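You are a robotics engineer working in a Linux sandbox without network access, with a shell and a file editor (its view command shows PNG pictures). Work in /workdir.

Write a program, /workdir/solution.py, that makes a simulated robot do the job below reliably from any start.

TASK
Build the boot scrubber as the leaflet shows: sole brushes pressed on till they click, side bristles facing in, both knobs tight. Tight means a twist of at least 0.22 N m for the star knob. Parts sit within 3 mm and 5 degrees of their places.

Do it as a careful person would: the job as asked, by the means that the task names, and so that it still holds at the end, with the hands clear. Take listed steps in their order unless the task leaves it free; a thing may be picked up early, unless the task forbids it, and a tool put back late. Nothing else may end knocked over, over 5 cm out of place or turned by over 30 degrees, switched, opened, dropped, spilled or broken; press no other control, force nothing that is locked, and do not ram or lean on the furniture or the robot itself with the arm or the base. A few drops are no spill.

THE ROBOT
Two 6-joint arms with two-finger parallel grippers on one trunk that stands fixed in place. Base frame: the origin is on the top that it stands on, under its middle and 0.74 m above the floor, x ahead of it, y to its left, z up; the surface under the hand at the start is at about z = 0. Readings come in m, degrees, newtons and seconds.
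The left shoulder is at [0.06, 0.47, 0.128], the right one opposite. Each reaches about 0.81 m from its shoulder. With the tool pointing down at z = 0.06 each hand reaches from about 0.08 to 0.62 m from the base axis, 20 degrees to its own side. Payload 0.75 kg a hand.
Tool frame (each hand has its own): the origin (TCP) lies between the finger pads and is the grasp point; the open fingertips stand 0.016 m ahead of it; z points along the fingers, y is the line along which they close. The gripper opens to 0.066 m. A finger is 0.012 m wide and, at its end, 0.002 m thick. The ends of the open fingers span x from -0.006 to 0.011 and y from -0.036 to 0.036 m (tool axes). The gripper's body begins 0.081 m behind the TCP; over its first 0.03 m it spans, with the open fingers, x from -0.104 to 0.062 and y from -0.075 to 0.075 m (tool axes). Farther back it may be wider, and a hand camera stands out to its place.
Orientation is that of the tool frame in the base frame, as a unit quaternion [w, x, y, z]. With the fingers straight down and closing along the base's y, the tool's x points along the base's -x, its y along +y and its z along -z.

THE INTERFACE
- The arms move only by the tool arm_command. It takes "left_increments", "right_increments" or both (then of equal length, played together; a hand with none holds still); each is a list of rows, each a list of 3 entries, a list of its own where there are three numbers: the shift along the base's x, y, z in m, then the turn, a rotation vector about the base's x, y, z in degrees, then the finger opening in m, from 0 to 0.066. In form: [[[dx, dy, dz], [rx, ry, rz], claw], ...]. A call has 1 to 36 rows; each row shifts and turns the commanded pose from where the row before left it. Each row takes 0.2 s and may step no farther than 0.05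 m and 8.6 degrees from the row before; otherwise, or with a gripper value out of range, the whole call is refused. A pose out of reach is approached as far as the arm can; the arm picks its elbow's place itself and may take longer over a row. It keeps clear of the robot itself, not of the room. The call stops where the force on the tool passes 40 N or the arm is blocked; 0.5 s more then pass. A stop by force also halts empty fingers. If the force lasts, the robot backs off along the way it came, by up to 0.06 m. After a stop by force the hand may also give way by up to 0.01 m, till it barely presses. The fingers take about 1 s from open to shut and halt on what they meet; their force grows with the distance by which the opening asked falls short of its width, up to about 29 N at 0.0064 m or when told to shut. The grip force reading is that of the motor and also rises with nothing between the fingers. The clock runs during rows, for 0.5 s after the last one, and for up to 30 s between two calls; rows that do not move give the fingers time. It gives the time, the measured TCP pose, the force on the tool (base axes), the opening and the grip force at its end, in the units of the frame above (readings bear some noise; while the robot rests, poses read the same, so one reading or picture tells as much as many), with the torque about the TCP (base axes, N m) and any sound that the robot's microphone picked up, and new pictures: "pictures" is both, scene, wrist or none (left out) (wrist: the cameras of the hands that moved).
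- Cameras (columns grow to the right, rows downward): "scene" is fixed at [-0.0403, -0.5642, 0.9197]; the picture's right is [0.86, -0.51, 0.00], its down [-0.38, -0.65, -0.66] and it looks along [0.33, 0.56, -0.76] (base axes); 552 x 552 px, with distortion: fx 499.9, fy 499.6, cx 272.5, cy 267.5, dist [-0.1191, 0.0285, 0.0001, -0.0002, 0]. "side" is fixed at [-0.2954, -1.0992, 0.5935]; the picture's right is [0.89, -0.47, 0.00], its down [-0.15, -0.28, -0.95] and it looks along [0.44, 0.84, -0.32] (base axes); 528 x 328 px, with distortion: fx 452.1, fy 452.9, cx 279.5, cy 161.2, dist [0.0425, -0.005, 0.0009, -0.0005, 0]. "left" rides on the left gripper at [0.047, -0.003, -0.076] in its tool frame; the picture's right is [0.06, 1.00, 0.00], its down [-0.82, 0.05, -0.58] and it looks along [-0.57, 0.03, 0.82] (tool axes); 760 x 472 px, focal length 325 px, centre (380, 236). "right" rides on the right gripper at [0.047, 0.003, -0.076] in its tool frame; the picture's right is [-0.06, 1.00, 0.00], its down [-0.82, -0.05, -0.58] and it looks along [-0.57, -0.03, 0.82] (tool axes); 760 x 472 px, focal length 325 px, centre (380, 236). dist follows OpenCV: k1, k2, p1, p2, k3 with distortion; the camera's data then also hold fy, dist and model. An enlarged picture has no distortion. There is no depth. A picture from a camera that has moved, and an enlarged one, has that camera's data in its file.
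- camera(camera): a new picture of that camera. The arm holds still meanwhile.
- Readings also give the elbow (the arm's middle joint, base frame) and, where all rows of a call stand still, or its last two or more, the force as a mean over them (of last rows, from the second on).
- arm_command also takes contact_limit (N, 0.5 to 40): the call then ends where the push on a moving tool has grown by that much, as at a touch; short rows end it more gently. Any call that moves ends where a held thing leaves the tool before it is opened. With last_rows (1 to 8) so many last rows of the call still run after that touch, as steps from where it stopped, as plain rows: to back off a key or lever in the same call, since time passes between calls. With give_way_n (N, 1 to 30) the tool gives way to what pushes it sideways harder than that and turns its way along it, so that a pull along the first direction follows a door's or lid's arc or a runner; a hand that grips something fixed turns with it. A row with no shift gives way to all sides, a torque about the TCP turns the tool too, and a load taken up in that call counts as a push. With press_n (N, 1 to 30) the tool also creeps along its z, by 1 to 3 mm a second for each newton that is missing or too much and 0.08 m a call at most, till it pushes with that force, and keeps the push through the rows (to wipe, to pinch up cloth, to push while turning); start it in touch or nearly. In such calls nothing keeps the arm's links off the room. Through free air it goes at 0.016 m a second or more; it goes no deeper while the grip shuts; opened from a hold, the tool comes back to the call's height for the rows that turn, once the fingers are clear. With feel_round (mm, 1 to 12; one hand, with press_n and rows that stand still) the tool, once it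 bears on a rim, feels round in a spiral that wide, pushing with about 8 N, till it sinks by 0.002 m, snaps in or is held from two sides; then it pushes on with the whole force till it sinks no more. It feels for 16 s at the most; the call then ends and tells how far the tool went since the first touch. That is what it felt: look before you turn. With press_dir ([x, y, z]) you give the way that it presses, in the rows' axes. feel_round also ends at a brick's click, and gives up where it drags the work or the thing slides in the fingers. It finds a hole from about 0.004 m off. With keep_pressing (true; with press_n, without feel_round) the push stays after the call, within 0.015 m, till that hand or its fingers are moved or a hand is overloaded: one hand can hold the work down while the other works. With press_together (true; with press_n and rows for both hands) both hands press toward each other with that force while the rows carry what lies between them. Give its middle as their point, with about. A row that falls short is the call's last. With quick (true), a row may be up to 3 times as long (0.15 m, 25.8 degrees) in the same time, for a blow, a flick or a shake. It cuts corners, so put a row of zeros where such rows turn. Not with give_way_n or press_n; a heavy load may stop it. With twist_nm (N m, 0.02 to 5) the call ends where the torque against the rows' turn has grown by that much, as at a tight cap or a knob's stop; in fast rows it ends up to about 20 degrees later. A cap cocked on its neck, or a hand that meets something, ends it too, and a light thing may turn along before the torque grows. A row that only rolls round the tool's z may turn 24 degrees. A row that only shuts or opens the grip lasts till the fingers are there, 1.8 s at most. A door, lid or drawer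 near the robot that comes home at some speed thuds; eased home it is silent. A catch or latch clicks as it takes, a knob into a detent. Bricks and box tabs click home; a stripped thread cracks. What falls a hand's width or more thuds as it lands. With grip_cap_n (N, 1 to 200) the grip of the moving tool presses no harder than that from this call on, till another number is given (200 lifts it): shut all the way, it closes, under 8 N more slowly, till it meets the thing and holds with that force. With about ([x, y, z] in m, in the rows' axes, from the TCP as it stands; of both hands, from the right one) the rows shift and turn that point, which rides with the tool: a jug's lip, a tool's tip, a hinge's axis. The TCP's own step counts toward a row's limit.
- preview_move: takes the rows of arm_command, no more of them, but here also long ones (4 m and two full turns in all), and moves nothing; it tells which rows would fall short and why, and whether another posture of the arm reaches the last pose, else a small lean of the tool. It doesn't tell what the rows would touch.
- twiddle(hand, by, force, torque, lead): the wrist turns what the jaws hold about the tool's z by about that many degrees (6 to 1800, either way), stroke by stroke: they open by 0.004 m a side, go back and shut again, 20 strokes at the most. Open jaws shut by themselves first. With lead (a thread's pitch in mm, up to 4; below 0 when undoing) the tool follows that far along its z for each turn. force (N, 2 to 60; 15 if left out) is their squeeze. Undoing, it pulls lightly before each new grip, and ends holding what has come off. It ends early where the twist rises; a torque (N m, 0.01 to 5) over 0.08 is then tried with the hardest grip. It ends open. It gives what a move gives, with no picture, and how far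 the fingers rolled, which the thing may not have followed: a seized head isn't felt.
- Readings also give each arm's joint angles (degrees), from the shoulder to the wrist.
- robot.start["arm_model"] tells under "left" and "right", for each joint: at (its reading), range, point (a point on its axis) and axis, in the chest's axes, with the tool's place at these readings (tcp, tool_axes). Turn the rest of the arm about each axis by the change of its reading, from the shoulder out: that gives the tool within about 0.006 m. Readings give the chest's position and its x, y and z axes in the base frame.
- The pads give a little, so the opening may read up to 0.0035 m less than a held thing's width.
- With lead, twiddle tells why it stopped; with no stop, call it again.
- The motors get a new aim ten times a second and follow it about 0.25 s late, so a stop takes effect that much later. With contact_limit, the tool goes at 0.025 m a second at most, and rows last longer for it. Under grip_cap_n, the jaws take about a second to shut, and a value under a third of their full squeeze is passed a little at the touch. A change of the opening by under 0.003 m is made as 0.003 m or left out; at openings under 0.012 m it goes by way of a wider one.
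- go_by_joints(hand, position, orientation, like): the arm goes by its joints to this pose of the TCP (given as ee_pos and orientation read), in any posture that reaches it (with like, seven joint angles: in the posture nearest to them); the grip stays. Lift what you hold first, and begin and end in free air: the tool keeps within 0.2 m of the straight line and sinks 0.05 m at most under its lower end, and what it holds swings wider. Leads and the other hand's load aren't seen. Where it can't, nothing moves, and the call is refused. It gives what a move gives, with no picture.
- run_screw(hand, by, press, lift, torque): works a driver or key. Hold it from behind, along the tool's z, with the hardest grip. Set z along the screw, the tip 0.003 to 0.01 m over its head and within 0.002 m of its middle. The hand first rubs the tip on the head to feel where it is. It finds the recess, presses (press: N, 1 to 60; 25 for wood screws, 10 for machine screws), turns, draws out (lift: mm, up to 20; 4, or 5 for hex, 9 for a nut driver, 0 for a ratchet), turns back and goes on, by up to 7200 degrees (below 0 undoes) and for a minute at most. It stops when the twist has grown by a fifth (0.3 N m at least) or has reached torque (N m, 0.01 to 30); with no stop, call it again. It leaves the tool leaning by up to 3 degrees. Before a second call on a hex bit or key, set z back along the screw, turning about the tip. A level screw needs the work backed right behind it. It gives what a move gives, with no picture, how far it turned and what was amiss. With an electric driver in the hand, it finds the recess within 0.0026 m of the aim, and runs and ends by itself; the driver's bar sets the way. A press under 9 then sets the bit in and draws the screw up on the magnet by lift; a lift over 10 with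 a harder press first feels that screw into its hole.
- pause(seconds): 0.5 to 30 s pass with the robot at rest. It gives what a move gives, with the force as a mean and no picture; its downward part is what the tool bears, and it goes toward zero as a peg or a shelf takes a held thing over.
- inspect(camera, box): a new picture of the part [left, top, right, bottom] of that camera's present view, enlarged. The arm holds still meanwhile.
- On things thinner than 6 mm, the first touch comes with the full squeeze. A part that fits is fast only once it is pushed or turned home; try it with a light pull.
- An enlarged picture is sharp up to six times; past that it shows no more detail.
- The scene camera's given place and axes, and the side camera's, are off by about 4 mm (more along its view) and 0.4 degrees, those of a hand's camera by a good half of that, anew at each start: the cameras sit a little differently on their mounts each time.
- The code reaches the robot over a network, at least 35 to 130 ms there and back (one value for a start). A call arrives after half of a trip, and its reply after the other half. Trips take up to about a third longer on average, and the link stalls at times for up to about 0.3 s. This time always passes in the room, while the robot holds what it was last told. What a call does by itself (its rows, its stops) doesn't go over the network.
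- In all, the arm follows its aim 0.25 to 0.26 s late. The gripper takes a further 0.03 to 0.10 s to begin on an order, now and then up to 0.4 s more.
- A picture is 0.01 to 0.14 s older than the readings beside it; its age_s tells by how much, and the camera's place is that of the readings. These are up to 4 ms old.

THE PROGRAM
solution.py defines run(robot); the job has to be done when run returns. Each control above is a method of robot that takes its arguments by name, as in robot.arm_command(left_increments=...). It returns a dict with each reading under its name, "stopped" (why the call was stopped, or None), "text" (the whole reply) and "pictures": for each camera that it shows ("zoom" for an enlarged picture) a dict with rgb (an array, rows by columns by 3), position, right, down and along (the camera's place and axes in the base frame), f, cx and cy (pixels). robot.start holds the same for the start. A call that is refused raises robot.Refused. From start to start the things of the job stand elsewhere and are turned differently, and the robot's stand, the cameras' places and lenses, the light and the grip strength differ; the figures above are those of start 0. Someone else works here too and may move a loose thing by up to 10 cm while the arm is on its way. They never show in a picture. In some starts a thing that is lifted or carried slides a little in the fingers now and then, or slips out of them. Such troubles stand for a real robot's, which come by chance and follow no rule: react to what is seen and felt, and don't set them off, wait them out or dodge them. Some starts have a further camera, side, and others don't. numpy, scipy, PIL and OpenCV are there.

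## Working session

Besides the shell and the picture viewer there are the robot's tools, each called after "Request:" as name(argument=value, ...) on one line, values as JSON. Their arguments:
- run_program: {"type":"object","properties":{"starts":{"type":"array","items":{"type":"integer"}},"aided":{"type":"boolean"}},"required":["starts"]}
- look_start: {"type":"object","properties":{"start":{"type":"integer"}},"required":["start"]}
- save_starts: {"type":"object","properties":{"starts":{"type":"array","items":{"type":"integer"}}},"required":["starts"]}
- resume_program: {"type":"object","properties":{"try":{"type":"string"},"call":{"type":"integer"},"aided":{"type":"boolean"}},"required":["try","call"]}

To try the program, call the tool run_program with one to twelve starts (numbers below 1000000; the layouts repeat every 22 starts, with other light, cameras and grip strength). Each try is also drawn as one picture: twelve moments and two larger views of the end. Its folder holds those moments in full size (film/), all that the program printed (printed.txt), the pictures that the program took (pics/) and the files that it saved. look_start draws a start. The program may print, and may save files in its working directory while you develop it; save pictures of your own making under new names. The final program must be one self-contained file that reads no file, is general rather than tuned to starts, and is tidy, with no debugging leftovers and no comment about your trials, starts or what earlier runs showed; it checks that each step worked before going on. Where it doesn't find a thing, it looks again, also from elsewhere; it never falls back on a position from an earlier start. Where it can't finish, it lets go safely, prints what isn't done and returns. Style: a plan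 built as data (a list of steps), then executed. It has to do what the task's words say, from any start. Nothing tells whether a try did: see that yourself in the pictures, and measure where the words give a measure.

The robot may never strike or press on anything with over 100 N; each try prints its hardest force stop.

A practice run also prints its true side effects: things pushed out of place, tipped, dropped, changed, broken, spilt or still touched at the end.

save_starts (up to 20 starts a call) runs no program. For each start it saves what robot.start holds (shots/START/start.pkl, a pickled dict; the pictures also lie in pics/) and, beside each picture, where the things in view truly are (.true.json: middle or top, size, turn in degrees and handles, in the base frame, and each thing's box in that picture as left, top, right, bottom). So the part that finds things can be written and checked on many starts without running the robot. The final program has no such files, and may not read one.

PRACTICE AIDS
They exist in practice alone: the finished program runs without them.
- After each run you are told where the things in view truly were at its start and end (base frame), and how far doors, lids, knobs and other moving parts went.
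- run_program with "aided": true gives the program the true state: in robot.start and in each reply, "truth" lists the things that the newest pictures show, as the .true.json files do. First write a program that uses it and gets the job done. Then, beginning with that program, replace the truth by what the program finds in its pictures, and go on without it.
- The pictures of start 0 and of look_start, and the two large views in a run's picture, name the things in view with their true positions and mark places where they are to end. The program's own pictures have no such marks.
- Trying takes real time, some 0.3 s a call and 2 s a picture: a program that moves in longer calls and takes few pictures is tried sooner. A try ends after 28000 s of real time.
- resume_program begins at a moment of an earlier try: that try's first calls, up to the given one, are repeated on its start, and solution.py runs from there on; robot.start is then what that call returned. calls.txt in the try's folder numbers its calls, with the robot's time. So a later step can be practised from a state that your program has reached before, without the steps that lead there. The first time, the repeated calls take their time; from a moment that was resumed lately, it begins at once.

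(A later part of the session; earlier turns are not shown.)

```bash
cd /workdir; wc -l src/*.py; cat src/a_geom.py src/d_kin.py src/e_arm.py
```

```text
    71 src/a_geom.py
   460 src/b_vision.py
   194 src/c_parts.py
    79 src/d_kin.py
   228 src/e_arm.py
   345 src/f_bench.py
   319 src/g_work.py
   315 src/h_job.py
  2011 total
import copy
import functools
import itertools

import cv2
import numpy as np
from scipy.optimize import least_squares
from scipy.sparse.csgraph import dijkstra
from scipy.spatial.transform import Rotation

MM = 0.001
X, Y, Z = np.eye(3)


# ---------------------------------------------------------------- poses (4 x 4 matrices)

def pose(position=(0, 0, 0), rotation=None):
    out = np.eye(4)
    out[:3, 3] = position
    if rotation is not None:
        out[:3, :3] = rotation
    return out


def shift(x=0.0, y=0.0, z=0.0):
    return pose((x, y, z))


def turn(axis, degrees):
    return pose(rotation=cv2.Rodrigues(np.asarray(axis, float) * np.radians(degrees))[0])


def inv(t):
    return pose(-t[:3, :3].T @ t[:3, 3], t[:3, :3].T)


def carry(t, points):
    return np.asarray(points) @ t[:3, :3].T + t[:3, 3]


def unit(v):
    return v / (np.linalg.norm(v, axis=-1, keepdims=True) + 1e-12)


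def rotvec(rotation):
    return Rotation.from_matrix(rotation).as_rotvec()


def nudged(t, step):
    """The pose shifted by step[:3] and turned about its own origin by step[3:], in the outer axes."""
    return pose(t[:3, 3] + step[:3], cv2.Rodrigues(np.array(step[3:6], float))[0] @ t[:3, :3])


def offset(a, b):
    """The step that takes pose b to pose a."""
    return np.r_[a[:3, 3] - b[:3, 3], rotvec(a[:3, :3] @ b[:3, :3].T)]


def apart(a, b):
    """Distance in m and angle in degrees between two poses."""
    step = offset(a, b)
    return np.linalg.norm(step[:3]), np.degrees(np.linalg.norm(step[3:]))


def heading(v):
    return np.degrees(np.arctan2(v[1], v[0]))


def levelled(t):
    """The nearest pose that stands level on z = 0."""
    return shift(*t[:2, 3]) @ turn(Z, heading(t[:3, 0]))


# ---------------------------------------------------------------- the arms' kinematics

UPPER_ARM, FOREARM, HAND = np.array([0.06, 0.0, 0.3]), 0.3, 0.2
JOINT_LOW, JOINT_HIGH = np.array([-175, -104, 2, -175, -105, -175]), np.array([175, 70, 178, 175, 126, 175])


class Linkage:
    """Waist, shoulder, elbow, forearm roll, wrist pitch and wrist roll of one arm, in degrees."""

    def __init__(self, shoulder):
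        self.shoulder = np.array(shoulder, float)
        self.mirror = -np.sign(shoulder[1])

    def links(self, q):
        """Poses of the upper arm, the forearm and the tool."""
        upper = pose(self.shoulder) @ turn(Z, self.mirror * q[0]) @ turn(Y, q[1])
        fore = upper @ pose(UPPER_ARM) @ turn(Y, q[2] - 90)
        wrist = fore @ shift(FOREARM) @ turn(X, self.mirror * q[3]) @ turn(Y, q[4])
        return upper, fore, wrist @ shift(HAND) @ turn(X, self.mirror * q[5]) @ turn(Y, 90)

    def tool(self, q):
        return self.links(q)[2]

    def joints(self, tool, near=None):
        """The joint angles for a pose of the tool, nearest to those given; None where it is out of reach."""
        x, y, z = tool[:3, 3] - HAND * tool[:3, 2] - self.shoulder
        out, length = np.hypot(x, y), np.linalg.norm(UPPER_ARM)
        bend = (out ** 2 + z ** 2 - length ** 2 - FOREARM ** 2) / (2 * length * FOREARM)
        if abs(bend) > 1:
            return None
        bend, crank = np.arccos(bend), np.arctan2(UPPER_ARM[0], UPPER_ARM[2])
        lean = np.arctan2(out, z) - np.arctan2(FOREARM * np.sin(bend), length + FOREARM * np.cos(bend))
        q = np.degrees([self.mirror * np.arctan2(y, x), lean - crank, bend + crank])
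        m = (turn(Z, self.mirror * q[0]) @ turn(Y, q[1] + q[2] - 90)).T[:3, :3] @ (tool @ turn(Y, -90))[:3, :3]
        options = []
        for s in (1, -1):
            wrist = np.degrees([self.mirror * np.arctan2(s * m[1, 0], -s * m[2, 0]), s * np.arccos(np.clip(m[0, 0], -1, 1)),
                                self.mirror * np.arctan2(s * m[0, 1], s * m[0, 2])])
            options.append(np.r_[q, wrist])
        if near is None:
            return options[0]
        options = [near + (o - near + 180) % 360 - 180 for o in options]
        return min(options, key=lambda o: np.abs(o - near).sum())


# ---------------------------------------------------------------- the robot's body and the room, in mm

BASE = Shape([rod(0, 0, 105, (-128, -116)), rod(0, 0, 74, (-116, -49), taper=0.8), rod(0, 0, 55, (-49, 35))])
BASE_BERTH = Shape([rod(0, 0, 100, (-128, -49), sides=24), rod(0, 0, 55, (-49, 35))])
UPPER_LINK = Shape([block((-25, 25), (-32, 32), (0, 325)), block((25, 85), (-45, 45), (272, 325))], 8)
FORE_LINK = Shape([block((-20, 70), (-45, 45), (-25, 25)), block((70, 200), (-28, 28), (-25, 25)),
                   block((200, 325), (-36, 36), (-30, 30))], 8)
PALM = Shape([block((-25, 23), (-76, 76), (-96, -72)), block((-40, 20), (-32, 32), (-200, -84)),
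              block((23, 62), (-11, 11), (-92, -70)),
              block((-116, -40), (-24, 24), (-134, -115)), block((-116, -55), (-24, 24), (-115, -96), top=((-110, -98), (-24, 24)))])
FINGER = Shape([block((-24, 22), (4.5, 28), (-72, -45), top=((-29, 28), (2.5, 27))),
                block((-29, 28), (2.5, 27), (-45, -25), top=((-20, 22), (1.5, 20))),
                block((-20, 22), (1.5, 20), (-25, 0), top=((-7, 12), (0.3, 8))),
                block((-7, 12), (0.3, 8), (0, 16), top=((-4, 8), (0, 2.5)))], 2)
MIRROR = np.diag([1.0, -1.0, 1.0, 1.0])


def hand(tool, opening):
    return [(PALM, tool), (FINGER, tool @ shift(y=opening / 2)), (FINGER, tool @ MIRROR @ shift(y=opening / 2))]


TABLE = Shape([block((-400, 900), (-1100, 700), (-300, 0))])
WALLS_AND_POLE = Shape([block((-400, 900), (586, 700), (-10, 900), BLACK), block((740, 900), (-1100, 700), (-10, 900), BLACK),
                        rod(0, 0, 55, (-10, 120), BLACK), block((-150, 30), (-35, 35), (120, 900), BLACK)])
NEXT_WORKPLACE = Shape([block((505, 760), (-1100, -360), (-10, 275), top=((665, 760), (-1100, -360))),
                        block((180, 760), (-1100, -280), (-10, 100)), block((445, 760), (-1100, -285), (100, 180))])
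LEAFLET = Shape([block((-2, 305), (-213, 213), (-80, 1))])
LEAFLET_PRINT = Shape([block(up, across, (0, 0.3), paint) for up, across, paint in (
    ((25, 43), (-197, -106), GREEN), ((175, 197), (125, 180), GREEN), ((43, 96), (-156, -147), YELLOW),
    ((43, 96), (-133, -121), BLUE), ((43, 96), (-182, -170), BLUE))])
LEAFLET_AREA = (0.47, 0.59), (0.02, 0.20)
WORK_AREA = (0.08, 0.68), (-0.29, 0.575)


# ---------------------------------------------------------------- one arm

WIDE, STILL, ROLL = 0.066, np.zeros(6), np.eye(6)[5]
EASY_LOW, EASY_HIGH = np.array([-120, -52, 27, -115, 18, -168]), np.array([120, 66, 165, 115, 121, 168])
USUAL_PLAY = np.array([0.1, 0.8, 0.35, 0.1, 0.2, 0.1])


class Setback(Exception):
    """A move or a check went wrong; the step may be tried afresh."""


def between(a, b, share):
    return nudged(a, share * offset(b, a))


class Arm:
    """Moves one arm by its true pose: the readings are put right by the calibration, the joints' play is taken up."""

    def __init__(self, robot, side):
        self.robot, self.side = robot, side
        model = robot.start["arm_model"][side]
        self.linkage = Linkage(np.add(robot.start["chest position"], model["point"][1]))
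        self.zeros, self.mount, self.clicks = np.zeros(6), np.eye(4), 0
        self.absorb(robot.start)
        self.claw, self.aim, self.lag, self.play = WIDE, self.q.copy(), np.zeros(6), USUAL_PLAY
        picture = robot.start["pictures"][side]
        self.lens, self.white = inv(self.reading) @ camera_pose(picture), table_colour(picture)
        self.optics = picture
        self.sightings, self.load, self.in_step = [], None, False

    def absorb(self, reply):
        def read(name):
            return reply[f"{self.side}_{name}"]
        w, x, y, z = read("orientation")
        self.reading = pose(read("ee_pos"), Rotation.from_quat([x, y, z, w]).as_matrix())
        self.q = np.delete(read("joint angles"), 2)
        exact = self.linkage.joints(self.reading, self.q)
        if exact is not None and np.abs(exact - self.q).max() < 0.5:
            self.q = exact
        self.opening, self.twist = read("opening"), -self.reading[:3, 2] @ read("moment")
        heard = str(reply.get("heard"))
        self.clicks += heard.count("snap") - heard.count("pop")
        self.force = np.array(read("ft_force"))  #D
        return reply

    def truly(self, q, reading, zeros=None):
        """The true pose of something on the hand, from its pose as read."""
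        return self.linkage.tool(q + (self.zeros if zeros is None else zeros)) @ inv(self.linkage.tool(q)) @ reading

    @property
    def tool(self):
        return self.truly(self.q, self.reading)

    @property
    def joints(self):
        return self.q + self.zeros

    def body(self, q=None, opening=None):
        upper, fore, tool = self.linkage.links(self.joints if q is None else q)
        return [(BASE, pose(self.linkage.shoulder)), (UPPER_LINK, upper), (FORE_LINK, fore),
                *hand(self.tool if q is None else tool, self.opening if opening is None else opening)]

    def reach(self, tool):
        """Joint angles for a pose, well inside the arm's range; None if there are none."""
        q = self.linkage.joints(tool)
        return q if q is not None and (q > EASY_LOW).all() and (q < EASY_HIGH).all() else None

    def allows(self, tool, opening):
        """Whether the robot, which keeps the hand well away from its own base, would take the tool to a pose."""
        offside = (self.linkage.shoulder - tool[:3, 3]) * (1, 1, 0)
        if np.linalg.norm(offside) > 0.2:
            return True
        aim = pose(0.002 * unit(offside)) @ self.linkage.tool(self.reach(tool) - self.zeros + self.lag)
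        row = offset(aim, self.linkage.tool(self.aim))
        reply = self.robot.preview_move(**{f"{self.side}_increments": [[row[:3].tolist(), np.degrees(row[3:]).tolist(), opening]]})
        note("preview", tool, opening, reply["text"][-110:])  #D
        return "no clear posture" not in reply["text"]

    @staticmethod
    def strain(q):
        """How near a posture is to the ends of the arm's range: 0 for not at all."""
        return float((ramp(np.minimum(q - EASY_LOW, EASY_HIGH - q), 25, 0) ** 2).sum())

    def line(self, target, pace):
        """Joint angles along the straight way to a pose, a row for each pace, slowing down at the end."""
        q, origin, way = self.joints, self.tool, []
        distance, angle = apart(target, origin)
        count = int(max(distance / pace, angle / min(6.0, pace * 400))) + 1
        for k in range(1, count + 1):
            q = self.linkage.joints(between(origin, target, np.sin(np.pi / 2 * k / count)), q)
            if q is None or (q < JOINT_LOW).any() or (q > JOINT_HIGH).any():
                raise Setback("a pose is out of reach")
            way.append(q)
        return way

    def sweep(self, start, end):
        """Joint angles evenly from one posture to another, slowing down at the end."""
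        length = max(np.abs(end - start).max() / 7, apart(self.linkage.tool(start), self.linkage.tool(end))[0] / 0.04)
        return [start + (end - start) * np.sin(np.pi / 2 * share) for share in np.linspace(0, 1, int(1.4 * length) + 3)[1:]]

    def command(self, rows, **options):
        for start in range(0, len(rows), 36):
            part = [[row[:3].tolist(), np.degrees(row[3:]).tolist(), self.claw] for row in rows[start:start + 36]]
            reply = self.absorb(self.robot.arm_command(**{f"{self.side}_increments": part}, **options))
            if "out of reach" in reply["text"]:
                reply["stopped"] = reply["stopped"] or "a pose is out of reach"
            if reply["stopped"] or "press_n" in options:
                self.aim, self.in_step = self.q + self.lag, False
            if reply["stopped"]:
                break
        return reply

    def get_in_step(self):
        """Sets the robot's commanded pose outright, in free air: after a stop or a press it is only roughly known."""
        if not self.in_step:
            aim = self.q + self.lag
            tool = self.linkage.tool(aim)
            try:
                self.absorb(self.robot.go_by_joints(hand=self.side, position=tool[:3, 3].tolist(), like=np.insert(aim, 2, 0).tolist(),
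                                                    orientation=np.roll(Rotation.from_matrix(tool[:3, :3]).as_quat(), 1).tolist()))
                note("in step", aim - self.q)  #D
                self.aim, self.in_step = aim, True
            except self.robot.Refused:
                note("REFUSED in step")  #D
                pass

    def aim_at(self, aim):
        """The rows that take the joints' aim to a new one."""
        row = offset(self.linkage.tool(aim), self.linkage.tool(self.aim))
        count = int(max(np.linalg.norm(row[:3]) / 0.049, np.degrees(np.linalg.norm(row[3:])) / 8.5)) + 1
        self.aim = aim
        return [row / count] * count

    def follow(self, way, free=True, **options):
        """Runs through true joint angles, one row each. Each joint is led by its lag, and by its play the way it turns.

        After a free move, one that touches nothing, the lag is learnt anew.
        """
        origin, last, rows, sense = self.q, self.q, [], np.zeros(6)
        for q in way:
            step = q - self.zeros - last
            step[np.abs(step) < np.where(step * sense > 0, 0, 0.06 + self.play / 5)] = 0
            last, sense = last + step, np.where(step == 0, sense, np.sign(step))
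            slack = np.clip(self.aim - last - self.lag, -self.play, self.play)
            rows += self.aim_at(last + self.lag + np.where(sense == 0, slack, sense * self.play))
        reply = self.command(rows + [STILL] * 2, **options)
        if free and self.in_step:
            lead = self.aim - self.q
            lag = np.where(sense != 0, lead - sense * self.play, np.clip(self.lag, lead - self.play, lead + self.play))
            self.lag = self.lag + (lag - self.lag) * (0.9 if np.abs(last - origin).max() > 10 else 0.4)
        return reply

    def measure_play(self):
        """Rocks all joints to and fro a little."""
        middle, leads = self.joints, []
        for side in (1, -1, 1):
            self.run(self.sweep(self.joints, middle + side * np.array([1.5, 1.5, -1.5, 2, 2, 2])))
            leads.append(self.aim - self.q)
        self.play = 0.3 * USUAL_PLAY + 0.3 * np.abs((leads[0] + leads[2]) / 2 - leads[1])
        self.lag = (leads[1] + leads[2]) / 2
        note("play", self.side, self.play, leads[0] - leads[2])  #D

    def run(self, way, **options):
        reply = self.follow(way, **options)
        if reply["stopped"]:
            raise Setback(f"the {self.side} arm was stopped: {reply['stopped']}")

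    def go(self, target, pace=0.02, **options):
        self.run(self.line(target, pace), **options)

    def close_in(self, target, way, distances, **options):
        """Comes to a pose along a direction in stages, each of which makes up for the last one's miss."""
        for distance in distances:
            self.go(pose(-distance * MM * way) @ target, 0.005, **options)

    def relax(self):
        """Stops pressing on what the tool touches."""
        self.follow([self.joints], free=False)

    def press(self, force, rows=(STILL,) * 10, **options):
        """Pushes straight down with this force."""
        return self.command(list(rows), press_n=force, press_dir=[0, 0, -1], **options)

    @property
    def wound(self):
        """The wrist's roll in degrees, rising the way that a screw is tightened."""
        return self.q[5] * self.linkage.mirror

    def roll(self, degrees, **options):
        """Turns the wrist alone, the way that a screw is tightened."""
        count = int(abs(degrees) / 8) + 1
        row = np.r_[0, 0, 0, self.linkage.tool(self.aim)[:3, 2] * np.radians(degrees / count)]
        self.aim = self.aim + ROLL * degrees * self.linkage.mirror
        return self.command([row] * count + [STILL] * 2, **options)

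    def centre_on(self, q):
        """Aims all joints but the roll at a posture with no lead for their play, which a rolling wrist shakes out."""
        self.command(self.aim_at(np.where(ROLL, self.aim, q - self.zeros + self.lag)))

    def fingers(self, opening, **options):
        self.claw = float(np.clip(opening, 0, WIDE))
        return self.command([STILL] * 3, **options)

    def open_to(self, opening):
        if abs(opening - self.claw) > 0.002:
            self.fingers(opening)


def calibrate(arms, landmark):
    """Solves for the arms' joint zeros and camera seats from their sightings of a landmark; gives its pose."""
    landmark = levelled(landmark)
    doubts = np.r_[spread((30, 30, 0.5), (0.1, 0.1, 5)), np.tile(np.r_[1.2, 0.6, 0.6, 3, 3, 3, spread(2.5, 0.25)], len(arms))]

    def misses(x):
        values, out = x * doubts, [x]
        place = nudged(landmark, values[:6])
        for arm, own in zip(arms, values[6:].reshape(-1, 12)):
            mount = nudged(np.eye(4), own[6:])
            out += [weight @ offset(arm.truly(q, camera, own[:6]) @ mount @ seen, place)
                    for q, camera, seen, weight in arm.sightings]
        return np.concatenate(out)

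    values = least_squares(misses, np.zeros(len(doubts)), loss="soft_l1", f_scale=2.0, xtol=1e-4).x * doubts
    for arm, own in zip(arms, values[6:].reshape(-1, 12)):
        arm.zeros, arm.mount = own[:6], nudged(np.eye(4), own[6:])
    return nudged(landmark, values[:6])
```

```bash
cd /workdir; cat src/f_bench.py
```

```text
# ---------------------------------------------------------------- what stands where

CALIBRATION_VIEWS = {
    "left": [(0, 78, 0.30), (80, 80, 0.27), (140, 82, 0.27), (-10, 50, 0.30), (-90, 75, 0.28), (-150, 80, 0.27), (-40, 85, 0.25)],
    "right": [(0, 60, 0.30), (-40, 55, 0.30), (30, 55, 0.30), (-10, 35, 0.33), (60, 60, 0.30), (10, 42, 0.28)]}
TOUR = [("left", (0.24, 0.42)), ("left", (0.48, 0.42)), ("left", (0.42, 0.10)), ("right", (0.20, -0.16)), ("right", (0.40, -0.14))]
HUBS = {"left": shift(0.32, 0.36, 0.28) @ DOWN, "right": shift(0.28, -0.50, 0.32) @ DOWN}
PARKED = {"left": HUBS["left"], "right": shift(0.10, -0.90, 0.27) @ turn(Z, -85) @ DOWN}


class Thing:
    def __init__(self, kind):
        self.kind, self.place, self.seat, self.views, self.tries, self.laid = kind, None, None, [], 0, False

    @property
    def fitted(self):
        return self.seat is not None

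    @property
    def middle(self):
        return carry(self.place, self.kind.shape.middle)


def first(options):
    return next((option for option in options if option is not None), None)


def zoom_box(picture, camera, points):
    """The part of a camera's picture that holds these points."""
    matrix = np.array([[picture["f"], 0, picture["cx"]], [0, picture["f"], picture["cy"]], [0, 0, 1]], float)
    local = carry(inv(camera), points)
    local[:, :2] = np.clip(local[:, :2] / np.maximum(local[:, 2:], 0.01), -1.2, 1.2)
    local[:, 2] = 1
    pixels = cv2.projectPoints(local, np.zeros(3), np.zeros(3), matrix, np.array(picture.get("dist", [0] * 5), float))[0][:, 0]
    size = np.array(picture["rgb"].shape[1::-1])
    half = np.minimum(size * max(1 / 6, (np.ptp(pixels, axis=0) / size).max()), size) / 2
    middle = np.clip((pixels.min(0) + pixels.max(0)) / 2, half, size - half)
    return [int(v) for v in (*(middle - half), *(middle + half))]


def around(point, radius):
    return point + radius * np.vstack([np.eye(3), -np.eye(3)])


class Bench:
    """Keeps track of the things on the table by looking, and moves the arms clear of them."""

    def __init__(self, robot):
        self.robot = robot
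        self.arms = {side: Arm(robot, side) for side in ("left", "right")}
        self.left, self.right = self.arms.values()
        self.scene = robot.start["pictures"]["scene"]
        self.scene_camera, self.scene_white = camera_pose(self.scene), table_colour(self.scene)
        self.last_overview, self.chance, self.setbacks = [], np.random.default_rng(0), 0
        self.room = [(shape, np.eye(4)) for shape in (TABLE, WALLS_AND_POLE, NEXT_WORKPLACE)]
        self.frame, self.board, self.holder = Thing(FRAME), Thing(BOARD), Thing(HOLDER)
        self.parts = [Thing(kind) for kind in (YELLOW_SOLE, SIDE_BRUSH, SIDE_BRUSH, BLACK_SOLE, BLACK_SOLE, KNOB, KNOB, BAR)]

    def standing(self, but=()):
        return [thing for thing in (self.frame, self.board, self.holder, *self.parts) if thing.place is not None and thing not in but]

    def soles(self):
        return [part for part in self.parts if part.fitted and part.kind in (YELLOW_SOLE, BLACK_SOLE)]

    def shapes(self, but=()):
        return [(thing.kind.shape, thing.place) for thing in self.standing(but)]

    # ---- pictures

    def masked(self, view, margin):
        return view.without(self.left.body() + self.right.body() + self.room[2:], margin)

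    def scene_view(self, points):
        box = zoom_box(self.scene, camera_pose(self.scene), points)
        picture = self.robot.inspect(camera="scene", box=box)["pictures"]["zoom"]
        camera = self.scene_camera @ inv(camera_pose(self.scene)) @ camera_pose(picture)
        return self.masked(View(picture, camera, self.scene_white, (0.3, 0.03)), 5)

    def overview(self):
        """The work area in two halves, from the scene camera."""
        xs, (low, high) = WORK_AREA
        self.last_overview = [self.scene_view(np.array([(x, y, 0.03) for x in xs for y in ys])) for ys in ((0.15, high), (low, 0.22))]
        return self.last_overview

    def hand_view(self, arm, points=None):
        camera = arm.tool @ arm.lens @ arm.mount
        if points is None:
            picture = self.robot.camera(camera=arm.side)["pictures"][arm.side]
        else:
            picture = self.robot.inspect(camera=arm.side, box=zoom_box(arm.optics, camera, points))["pictures"]["zoom"]
        margin = int((4 if arm.sightings else 14) * picture["f"] / arm.optics["f"])
        return self.masked(View(picture, camera, arm.white, (0.5, 0.12)), margin)

    def viewpoint(self, arm, target, azimuth, elevation, distance, spin=0):
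        """Joint angles from which the hand's camera sees the target above the fingertips; None if there are none."""
        sight = (turn(Z, azimuth) @ turn(Y, elevation))[:3, 0]
        tool = turn(sight, spin) @ turn(Z, azimuth) @ turn(Y, elevation + 16 - 90) @ DOWN
        tool[:3, 3] = target - distance * sight - tool[:3, :3] @ arm.lens[:3, 3]
        return arm.reach(tool)

    def try_travel(self, arm, q):
        """Takes the hand to a posture and opens it there, if that is safe."""
        arm.get_in_step()
        way = self.route(arm, q, 12) if q is not None and self.clearance(arm, q, WIDE) > 0.02 else None
        if way:
            arm.run(way)
            arm.open_to(WIDE)
        return bool(way)

    def look(self, arm, target, distance, azimuths, elevation=62):
        """Views of a point from the hand's camera, as nearly in these directions as the arm can."""
        views, azimuths = [], list(azimuths)
        self.make_room(arm)
        while azimuths:
            options = [(q, azimuth, 2 * abs(aside) + 5 * abs(higher) + 1000 * farther + 40 * arm.strain(q))
                       for azimuth in azimuths for aside in (0, -25, 25, -55, 55) for higher in (0, 12, -12, 24)
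                       for farther in (0, 0.06) for spin in range(0, 360, 45) if elevation + higher <= 90
                       for q in [self.viewpoint(arm, target, azimuth + aside, elevation + higher, distance + farther, spin)]
                       if q is not None]
            options.sort(key=lambda option: option[2] + np.abs(option[0] - arm.joints).max() / 2)
            reached = first(azimuth for q, azimuth, _ in options[:150] if self.try_travel(arm, q))
            if reached is None:
                break
            azimuths.remove(reached)
            views.append(self.hand_view(arm))
        return views

    def tour(self):
        views = []
        for side, (x, y) in TOUR:
            arm, point = self.arms[side], np.array([x, y, 0.02])
            views += self.look(arm, point, 0.3, [heading(point - arm.linkage.shoulder)], 72)
        self.park(self.right)
        return views

    # ---- finding things

    @staticmethod
    def resting_fits(kind, views, fresh, others, area, tries):
        """Fits of a thing lying as it does by itself, each with how far it is from doing so, in mm and degrees."""
        step = max(kind.shape.radius / 10, 0.005)
        spots, level = grid(*area, step), kind.rests[0][0] @ pose(kind.key) @ at(z=4)
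        signs = [pick(v.paints[kind.paint] * (1 - v.blind), v.project(spots + level[:3, 3]), cv2.BORDER_CONSTANT) for v in fresh]
        spots = spots[(np.max(signs, axis=0) > 0.6) | (kind.paint == GREEN)]
        for rest, period in kind.rests if len(spots) else ():
            poses = [turn(Z, yaw) @ at(z=4 if kind.fitting else 0) @ rest for yaw in range(0, period, 12)]
            scores = cover(kind.shape, poses, spots, fresh, kind.halo)
            for _ in range(tries):
                k, i = np.unravel_index(scores.argmax(), scores.shape)
                if scores[k, i] <= 0:
                    break
                guess = sharpen(kind.shape, pose(spots[i]) @ poses[k], fresh, step, kind.halo)
                reaches = (25, 10, 5, 2.5) if kind is BOARD else (10, 5, 2.5, 1.2)
                fit = Fit(kind.shape, guess, views, kind.doubt(guess), others, reaches, guess @ inv(rest))
                afloat = max(0, abs(carry(fit.place, kind.shape.corners)[:, 2].min() / MM - 4) - 7)
                yield fit, afloat + max(0, np.degrees(np.arccos(min(1, fit.place[2, :3] @ rest[2, :3]))) - 7)
                alike = np.abs((np.arange(len(poses)) - k) * 12 % period - period / 2) > period / 2 - 40
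                scores[np.ix_(alike, np.linalg.norm(spots - spots[i], axis=1) < 0.04)] = 0

    def tumbled_fits(self, kind, views, others, area):
        """Fits of a thing lying any way up, and perhaps on other things."""
        for guess in Surplus(kind.shape, kind.paint, views, others + self.room[:2]).search(area, self.chance):
            fit = Fit(kind.shape, guess, views, (6, 6), others, (6, 3, 1.5))
            fit = Fit(kind.shape, fit.place, views, (6, 6), others)
            if fit.quality > 0.55 and carry(fit.place, kind.shape.corners)[:, 2].min() > -0.008:
                yield fit, 3

    def hunt(self, kind, views, area, but=(), tries=3):
        """The likeliest pose of a thing of this kind within the area, other than those known; None if there is none."""
        known = [thing for thing in self.standing(but)
                 if kind.paint in (thing.kind.paint, WOOD) or {kind.paint, thing.kind.paint} == {BLACK, PLASTIC}]
        fresh = [view.without([(thing.kind.shape, thing.place) for thing in known], 2) for view in views]
        others, found = self.shapes(but), []
        fits = list(self.resting_fits(kind, views, fresh, others, area, tries))
        if self.setbacks and kind.fitting:
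            fits += self.tumbled_fits(kind, views, others, area)
        for fit, afloat in fits:
            share, seen = agreement(kind.shape, fit.place, fresh, kind.paint, others)
            hole, hole_seen = agreement(kind.shape, fit.place, fresh, HOLE, others)
            shown = cover(kind.shape, [fit.place], np.zeros((1, 3)), fresh)[0, 0] / kind.shape.radius ** 2 / max(seen, 1)
            merit = 2.5 * fit.quality + share + min(seen, 1) + shown / 2 + (hole - 0.5) * min(hole_seen, 1) / 2 - afloat / 15
            note("  cand", kind.name, fit.place, fit.quality, share, seen, shown, hole, hole_seen, afloat, merit)  #D
            if fit.quality > 0.35 and share > 0.65 and seen > 0.4:
                found.append((merit, fit.place))
        return max(found, key=lambda f: f[0])[1] if found else None

    def hunt_bar(self, bar, views, area):
        """The pose of the bar, fallen somewhere or else standing in its holder; None if it is neither."""
        place = self.hunt(FALLEN_BAR, [view.without(self.room[1:2], 12) for view in views], area, (bar,)) if self.setbacks else None
        if place is not None:
            return place if place[2, 2] > 0 else place @ OTHER_EDGE_UP
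        place = self.hunt(HELD_BAR, views, area, (bar, self.holder), 6)
        if place is not None:
            self.holder.place = levelled(place)
            return self.holder.place @ at(z=8)
        return None

    def seek(self, thing, views, area=WORK_AREA):
        """Looks for a thing in these views and notes where it is."""
        thing.place = self.hunt_bar(thing, views, area) if thing.kind is BAR else self.hunt(thing.kind, views, area, (thing,))
        note("seek", thing.kind.name, thing.place)  #D
        return thing.place is not None

    def take_stock(self, views):
        """Forgets the loose parts that aren't where they were, and looks for all that are missing."""
        for thing in (self.board, *self.parts):
            if thing.place is not None and not thing.fitted:
                shown = self.holder if thing.kind is BAR and self.holder.place is not None else thing
                share, seen = agreement(shown.kind.shape, shown.place, views, shown.kind.paint, self.shapes((thing, shown)))
                note("stock", thing.kind.name, share, seen) if thing is self.board else 0  #D
                if seen > 0.3 and share < (0.9 if thing is self.board else 0.6):
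                    thing.place = None
        for thing in (*self.parts[:-1], self.board, self.parts[-1]):
            if thing.place is None:
                self.seek(thing, views, (WORK_AREA[0], (self.frame.place[1, 3] + 0.1, WORK_AREA[1][1])) if thing is self.board else WORK_AREA)

    def find_leaflet(self):
        """Finds the leaflet by its coloured print, to keep clear of it and not to take its pictures for things."""
        del self.room[3:]
        spots, slope = grid(*LEAFLET_AREA, 0.002), turn(Y, -60)
        view = self.scene_view(np.vstack([carry(slope, LEAFLET.corners) + spot for spot in spots[[0, -1]]]))
        scores = cover(LEAFLET_PRINT, [slope], spots, [view])[0]
        self.room.append((LEAFLET, pose(spots[scores.argmax()]) @ slope))
        note("leaflet", self.room[-1][1], scores.max() * 1e6)  #D

    def sight_frame(self, arm):
        """Takes the frame in the hand's camera as one more sighting for the calibration."""
        view, guess = self.hand_view(arm), self.frame.place
        view.slack = (0.01, 0.001)
        for step in (0.012,) if arm.sightings else (0.03, 0.012):
            guess = sharpen(FRAME.shape, guess, [view], step)
        fit = Fit(FRAME.shape, guess, [view], (20, 5), reaches=(20, 10, 5, 2.5))
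        note("sight", arm.side, fit.quality, offset(fit.place, self.frame.place) * 1000)  #D
        if fit.quality > 0.5:
            weight = np.linalg.cholesky(np.linalg.inv(fit.covariance + np.diag(spread(0.4, 0.15) ** 2))).T
            arm.sightings.append((arm.q, arm.reading @ arm.lens, inv(view.camera) @ fit.place, weight))
            self.frame.place = calibrate(list(self.arms.values()), self.frame.place)

    def get_bearings(self):
        """Finds the frame, calibrates both arms and the scene camera on it, and finds the parts."""
        self.park(self.right)
        self.find_leaflet()
        if not self.seek(self.frame, self.overview()) and not self.seek(self.frame, self.tour()):
            raise Setback("the frame wasn't found")
        found = self.frame.place
        for arm in self.arms.values():
            arm.sightings = []
        for arm in (self.right, self.left):
            middle = self.frame.place[:3, 3]
            for azimuth, elevation, distance in CALIBRATION_VIEWS[arm.side]:
                if self.try_travel(arm, self.viewpoint(arm, middle, heading(middle - arm.linkage.shoulder) + azimuth, elevation, distance)):
                    self.sight_frame(arm)
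            if len(arm.sightings) < 3:
                raise Setback(f"the {arm.side} hand's camera didn't show the frame")
            arm.measure_play()
            self.park(arm)
        view = self.scene_view(carry(self.frame.place, FRAME.shape.corners))
        still = Fit(FRAME.shape, found, [view], FRAME.doubt(found))
        note("still", still.quality, e6(still.place, found))  #D
        if still.quality < 0.3 or apart(still.place, found)[0] > 0.008:
            raise Setback("the frame has moved")
        view.slack = (0.01, 0.001)
        seen = Fit(FRAME.shape, sharpen(FRAME.shape, self.frame.place, [view], 0.012), [view], (10, 0.6))
        fit = Fit(FRAME.shape, self.frame.place, [view.seen_from(self.frame.place @ inv(seen.place) @ view.camera, (6, 0.4))],
                  (0.01, 0.001), reaches=(2.5, 1.2))
        note("scene", seen.quality, fit.quality, offset(fit.cameras[0], view.camera) * 1000)  #D
        if fit.quality > 0.4:
            self.scene_camera = fit.cameras[0] @ inv(view.camera) @ self.scene_camera
        self.find_leaflet()
        self.take_stock(self.tour() + self.overview())

    # ---- moving about

    def clearance(self, arm, q, opening, but=(), load=None):
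        """The least gap between the arm in this posture, with its load, and all else."""
        body = arm.body(q, opening)
        if load is not None:
            body.append((load[0].kind.shape, body[3][1] @ load[1]))
            but = (*but, load[0])
        links, rest = (np.vstack([carry(place, shape.probes) for shape, place in part]) for part in (body[1:3], body[3:]))
        other = self.right if arm is self.left else self.left
        points = np.vstack([links, rest])
        return min([shape.gap(place, points) for shape, place in self.room + self.shapes(but) + other.body()] +
                   [BASE_BERTH.gap(body[0][1], rest), UPPER_LINK.gap(body[1][1], rest)])

    def route(self, arm, q, effort):
        """A way to a posture that keeps clear of everything, found within so many tries; None if none is."""
        start, hub = arm.joints, arm.reach(HUBS[arm.side])

        def gap(posture):
            return self.clearance(arm, posture, arm.opening, load=arm.load)

        ends = [(arm.linkage.tool(posture), max(gap(posture), -MM) - MM) for posture in (start, q)]

        def safe(posture):
            tool = arm.linkage.tool(posture)
            return gap(posture) > min(0.015, *(least + 0.1 * apart(tool, end)[0] for end, least in ends))

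        @functools.cache
        def clear(i, j):
            way = [stops[i], *arm.sweep(stops[i], stops[j])]
            postures = [posture for k, (a, b) in enumerate(itertools.pairwise(way))
                        for posture in np.linspace(a, b, 7 if i == 0 and k < 2 else 3)[1:]]
            return all(safe(posture) for posture in self.chance.permutation(postures))

        def drawn_back(tool):
            inward = unit((arm.linkage.shoulder - tool[:3, 3]) * (1, 1, 0))
            return [arm.reach(pose(up * Z + back * inward) @ tool) for up in (0.03, 0.07, 0.12) for back in (0, 0.06, 0.14)]

        stops = [start, q]
        if clear(0, 1):
            return arm.sweep(start, q)
        blends = self.chance.dirichlet((0.6, 0.6, 0.6), effort) @ [start, q, hub] + self.chance.normal(0, 10, (effort, 6))
        spare = [hub, *drawn_back(ends[0][0]), *drawn_back(ends[1][0]), *np.clip(blends, EASY_LOW, EASY_HIGH)]
        stops += [posture for posture in spare if posture is not None and safe(posture)]
        lengths = np.abs(np.array(stops)[:, None] - stops) @ (1, 1, 1, 0.5, 0.5, 0.2) + 20
        for _ in range(effort):
            path, after = [0], dijkstra(lengths, indices=1, return_predecessors=True)[1]
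            while path[-1] not in (1, -9999):
                path.append(after[path[-1]])
            if path[-1] != 1:
                break
            blocked = first(leg for leg in itertools.pairwise(path) if not clear(*leg))
            if blocked is None:
                note("route", len(path), _)  #D
                return [posture for i, j in itertools.pairwise(path) for posture in arm.sweep(stops[i], stops[j])]
            lengths[blocked] = lengths[blocked[::-1]] = np.inf
        return None

    def travel(self, arm, q):
        arm.get_in_step()
        way = None if q is None else self.route(arm, q, 20) or self.route(arm, q, 120)
        if way is None:
            note("noway", arm.side, arm.joints, q); keep(self, q=q)  #D
            raise Setback("there is no clear way")
        arm.run(way)

    def park(self, arm):
        if apart(arm.tool, PARKED[arm.side])[0] > 0.03:
            self.travel(arm, arm.reach(PARKED[arm.side]))

    def make_room(self, arm):
        self.park(self.right if arm is self.left else self.left)
```

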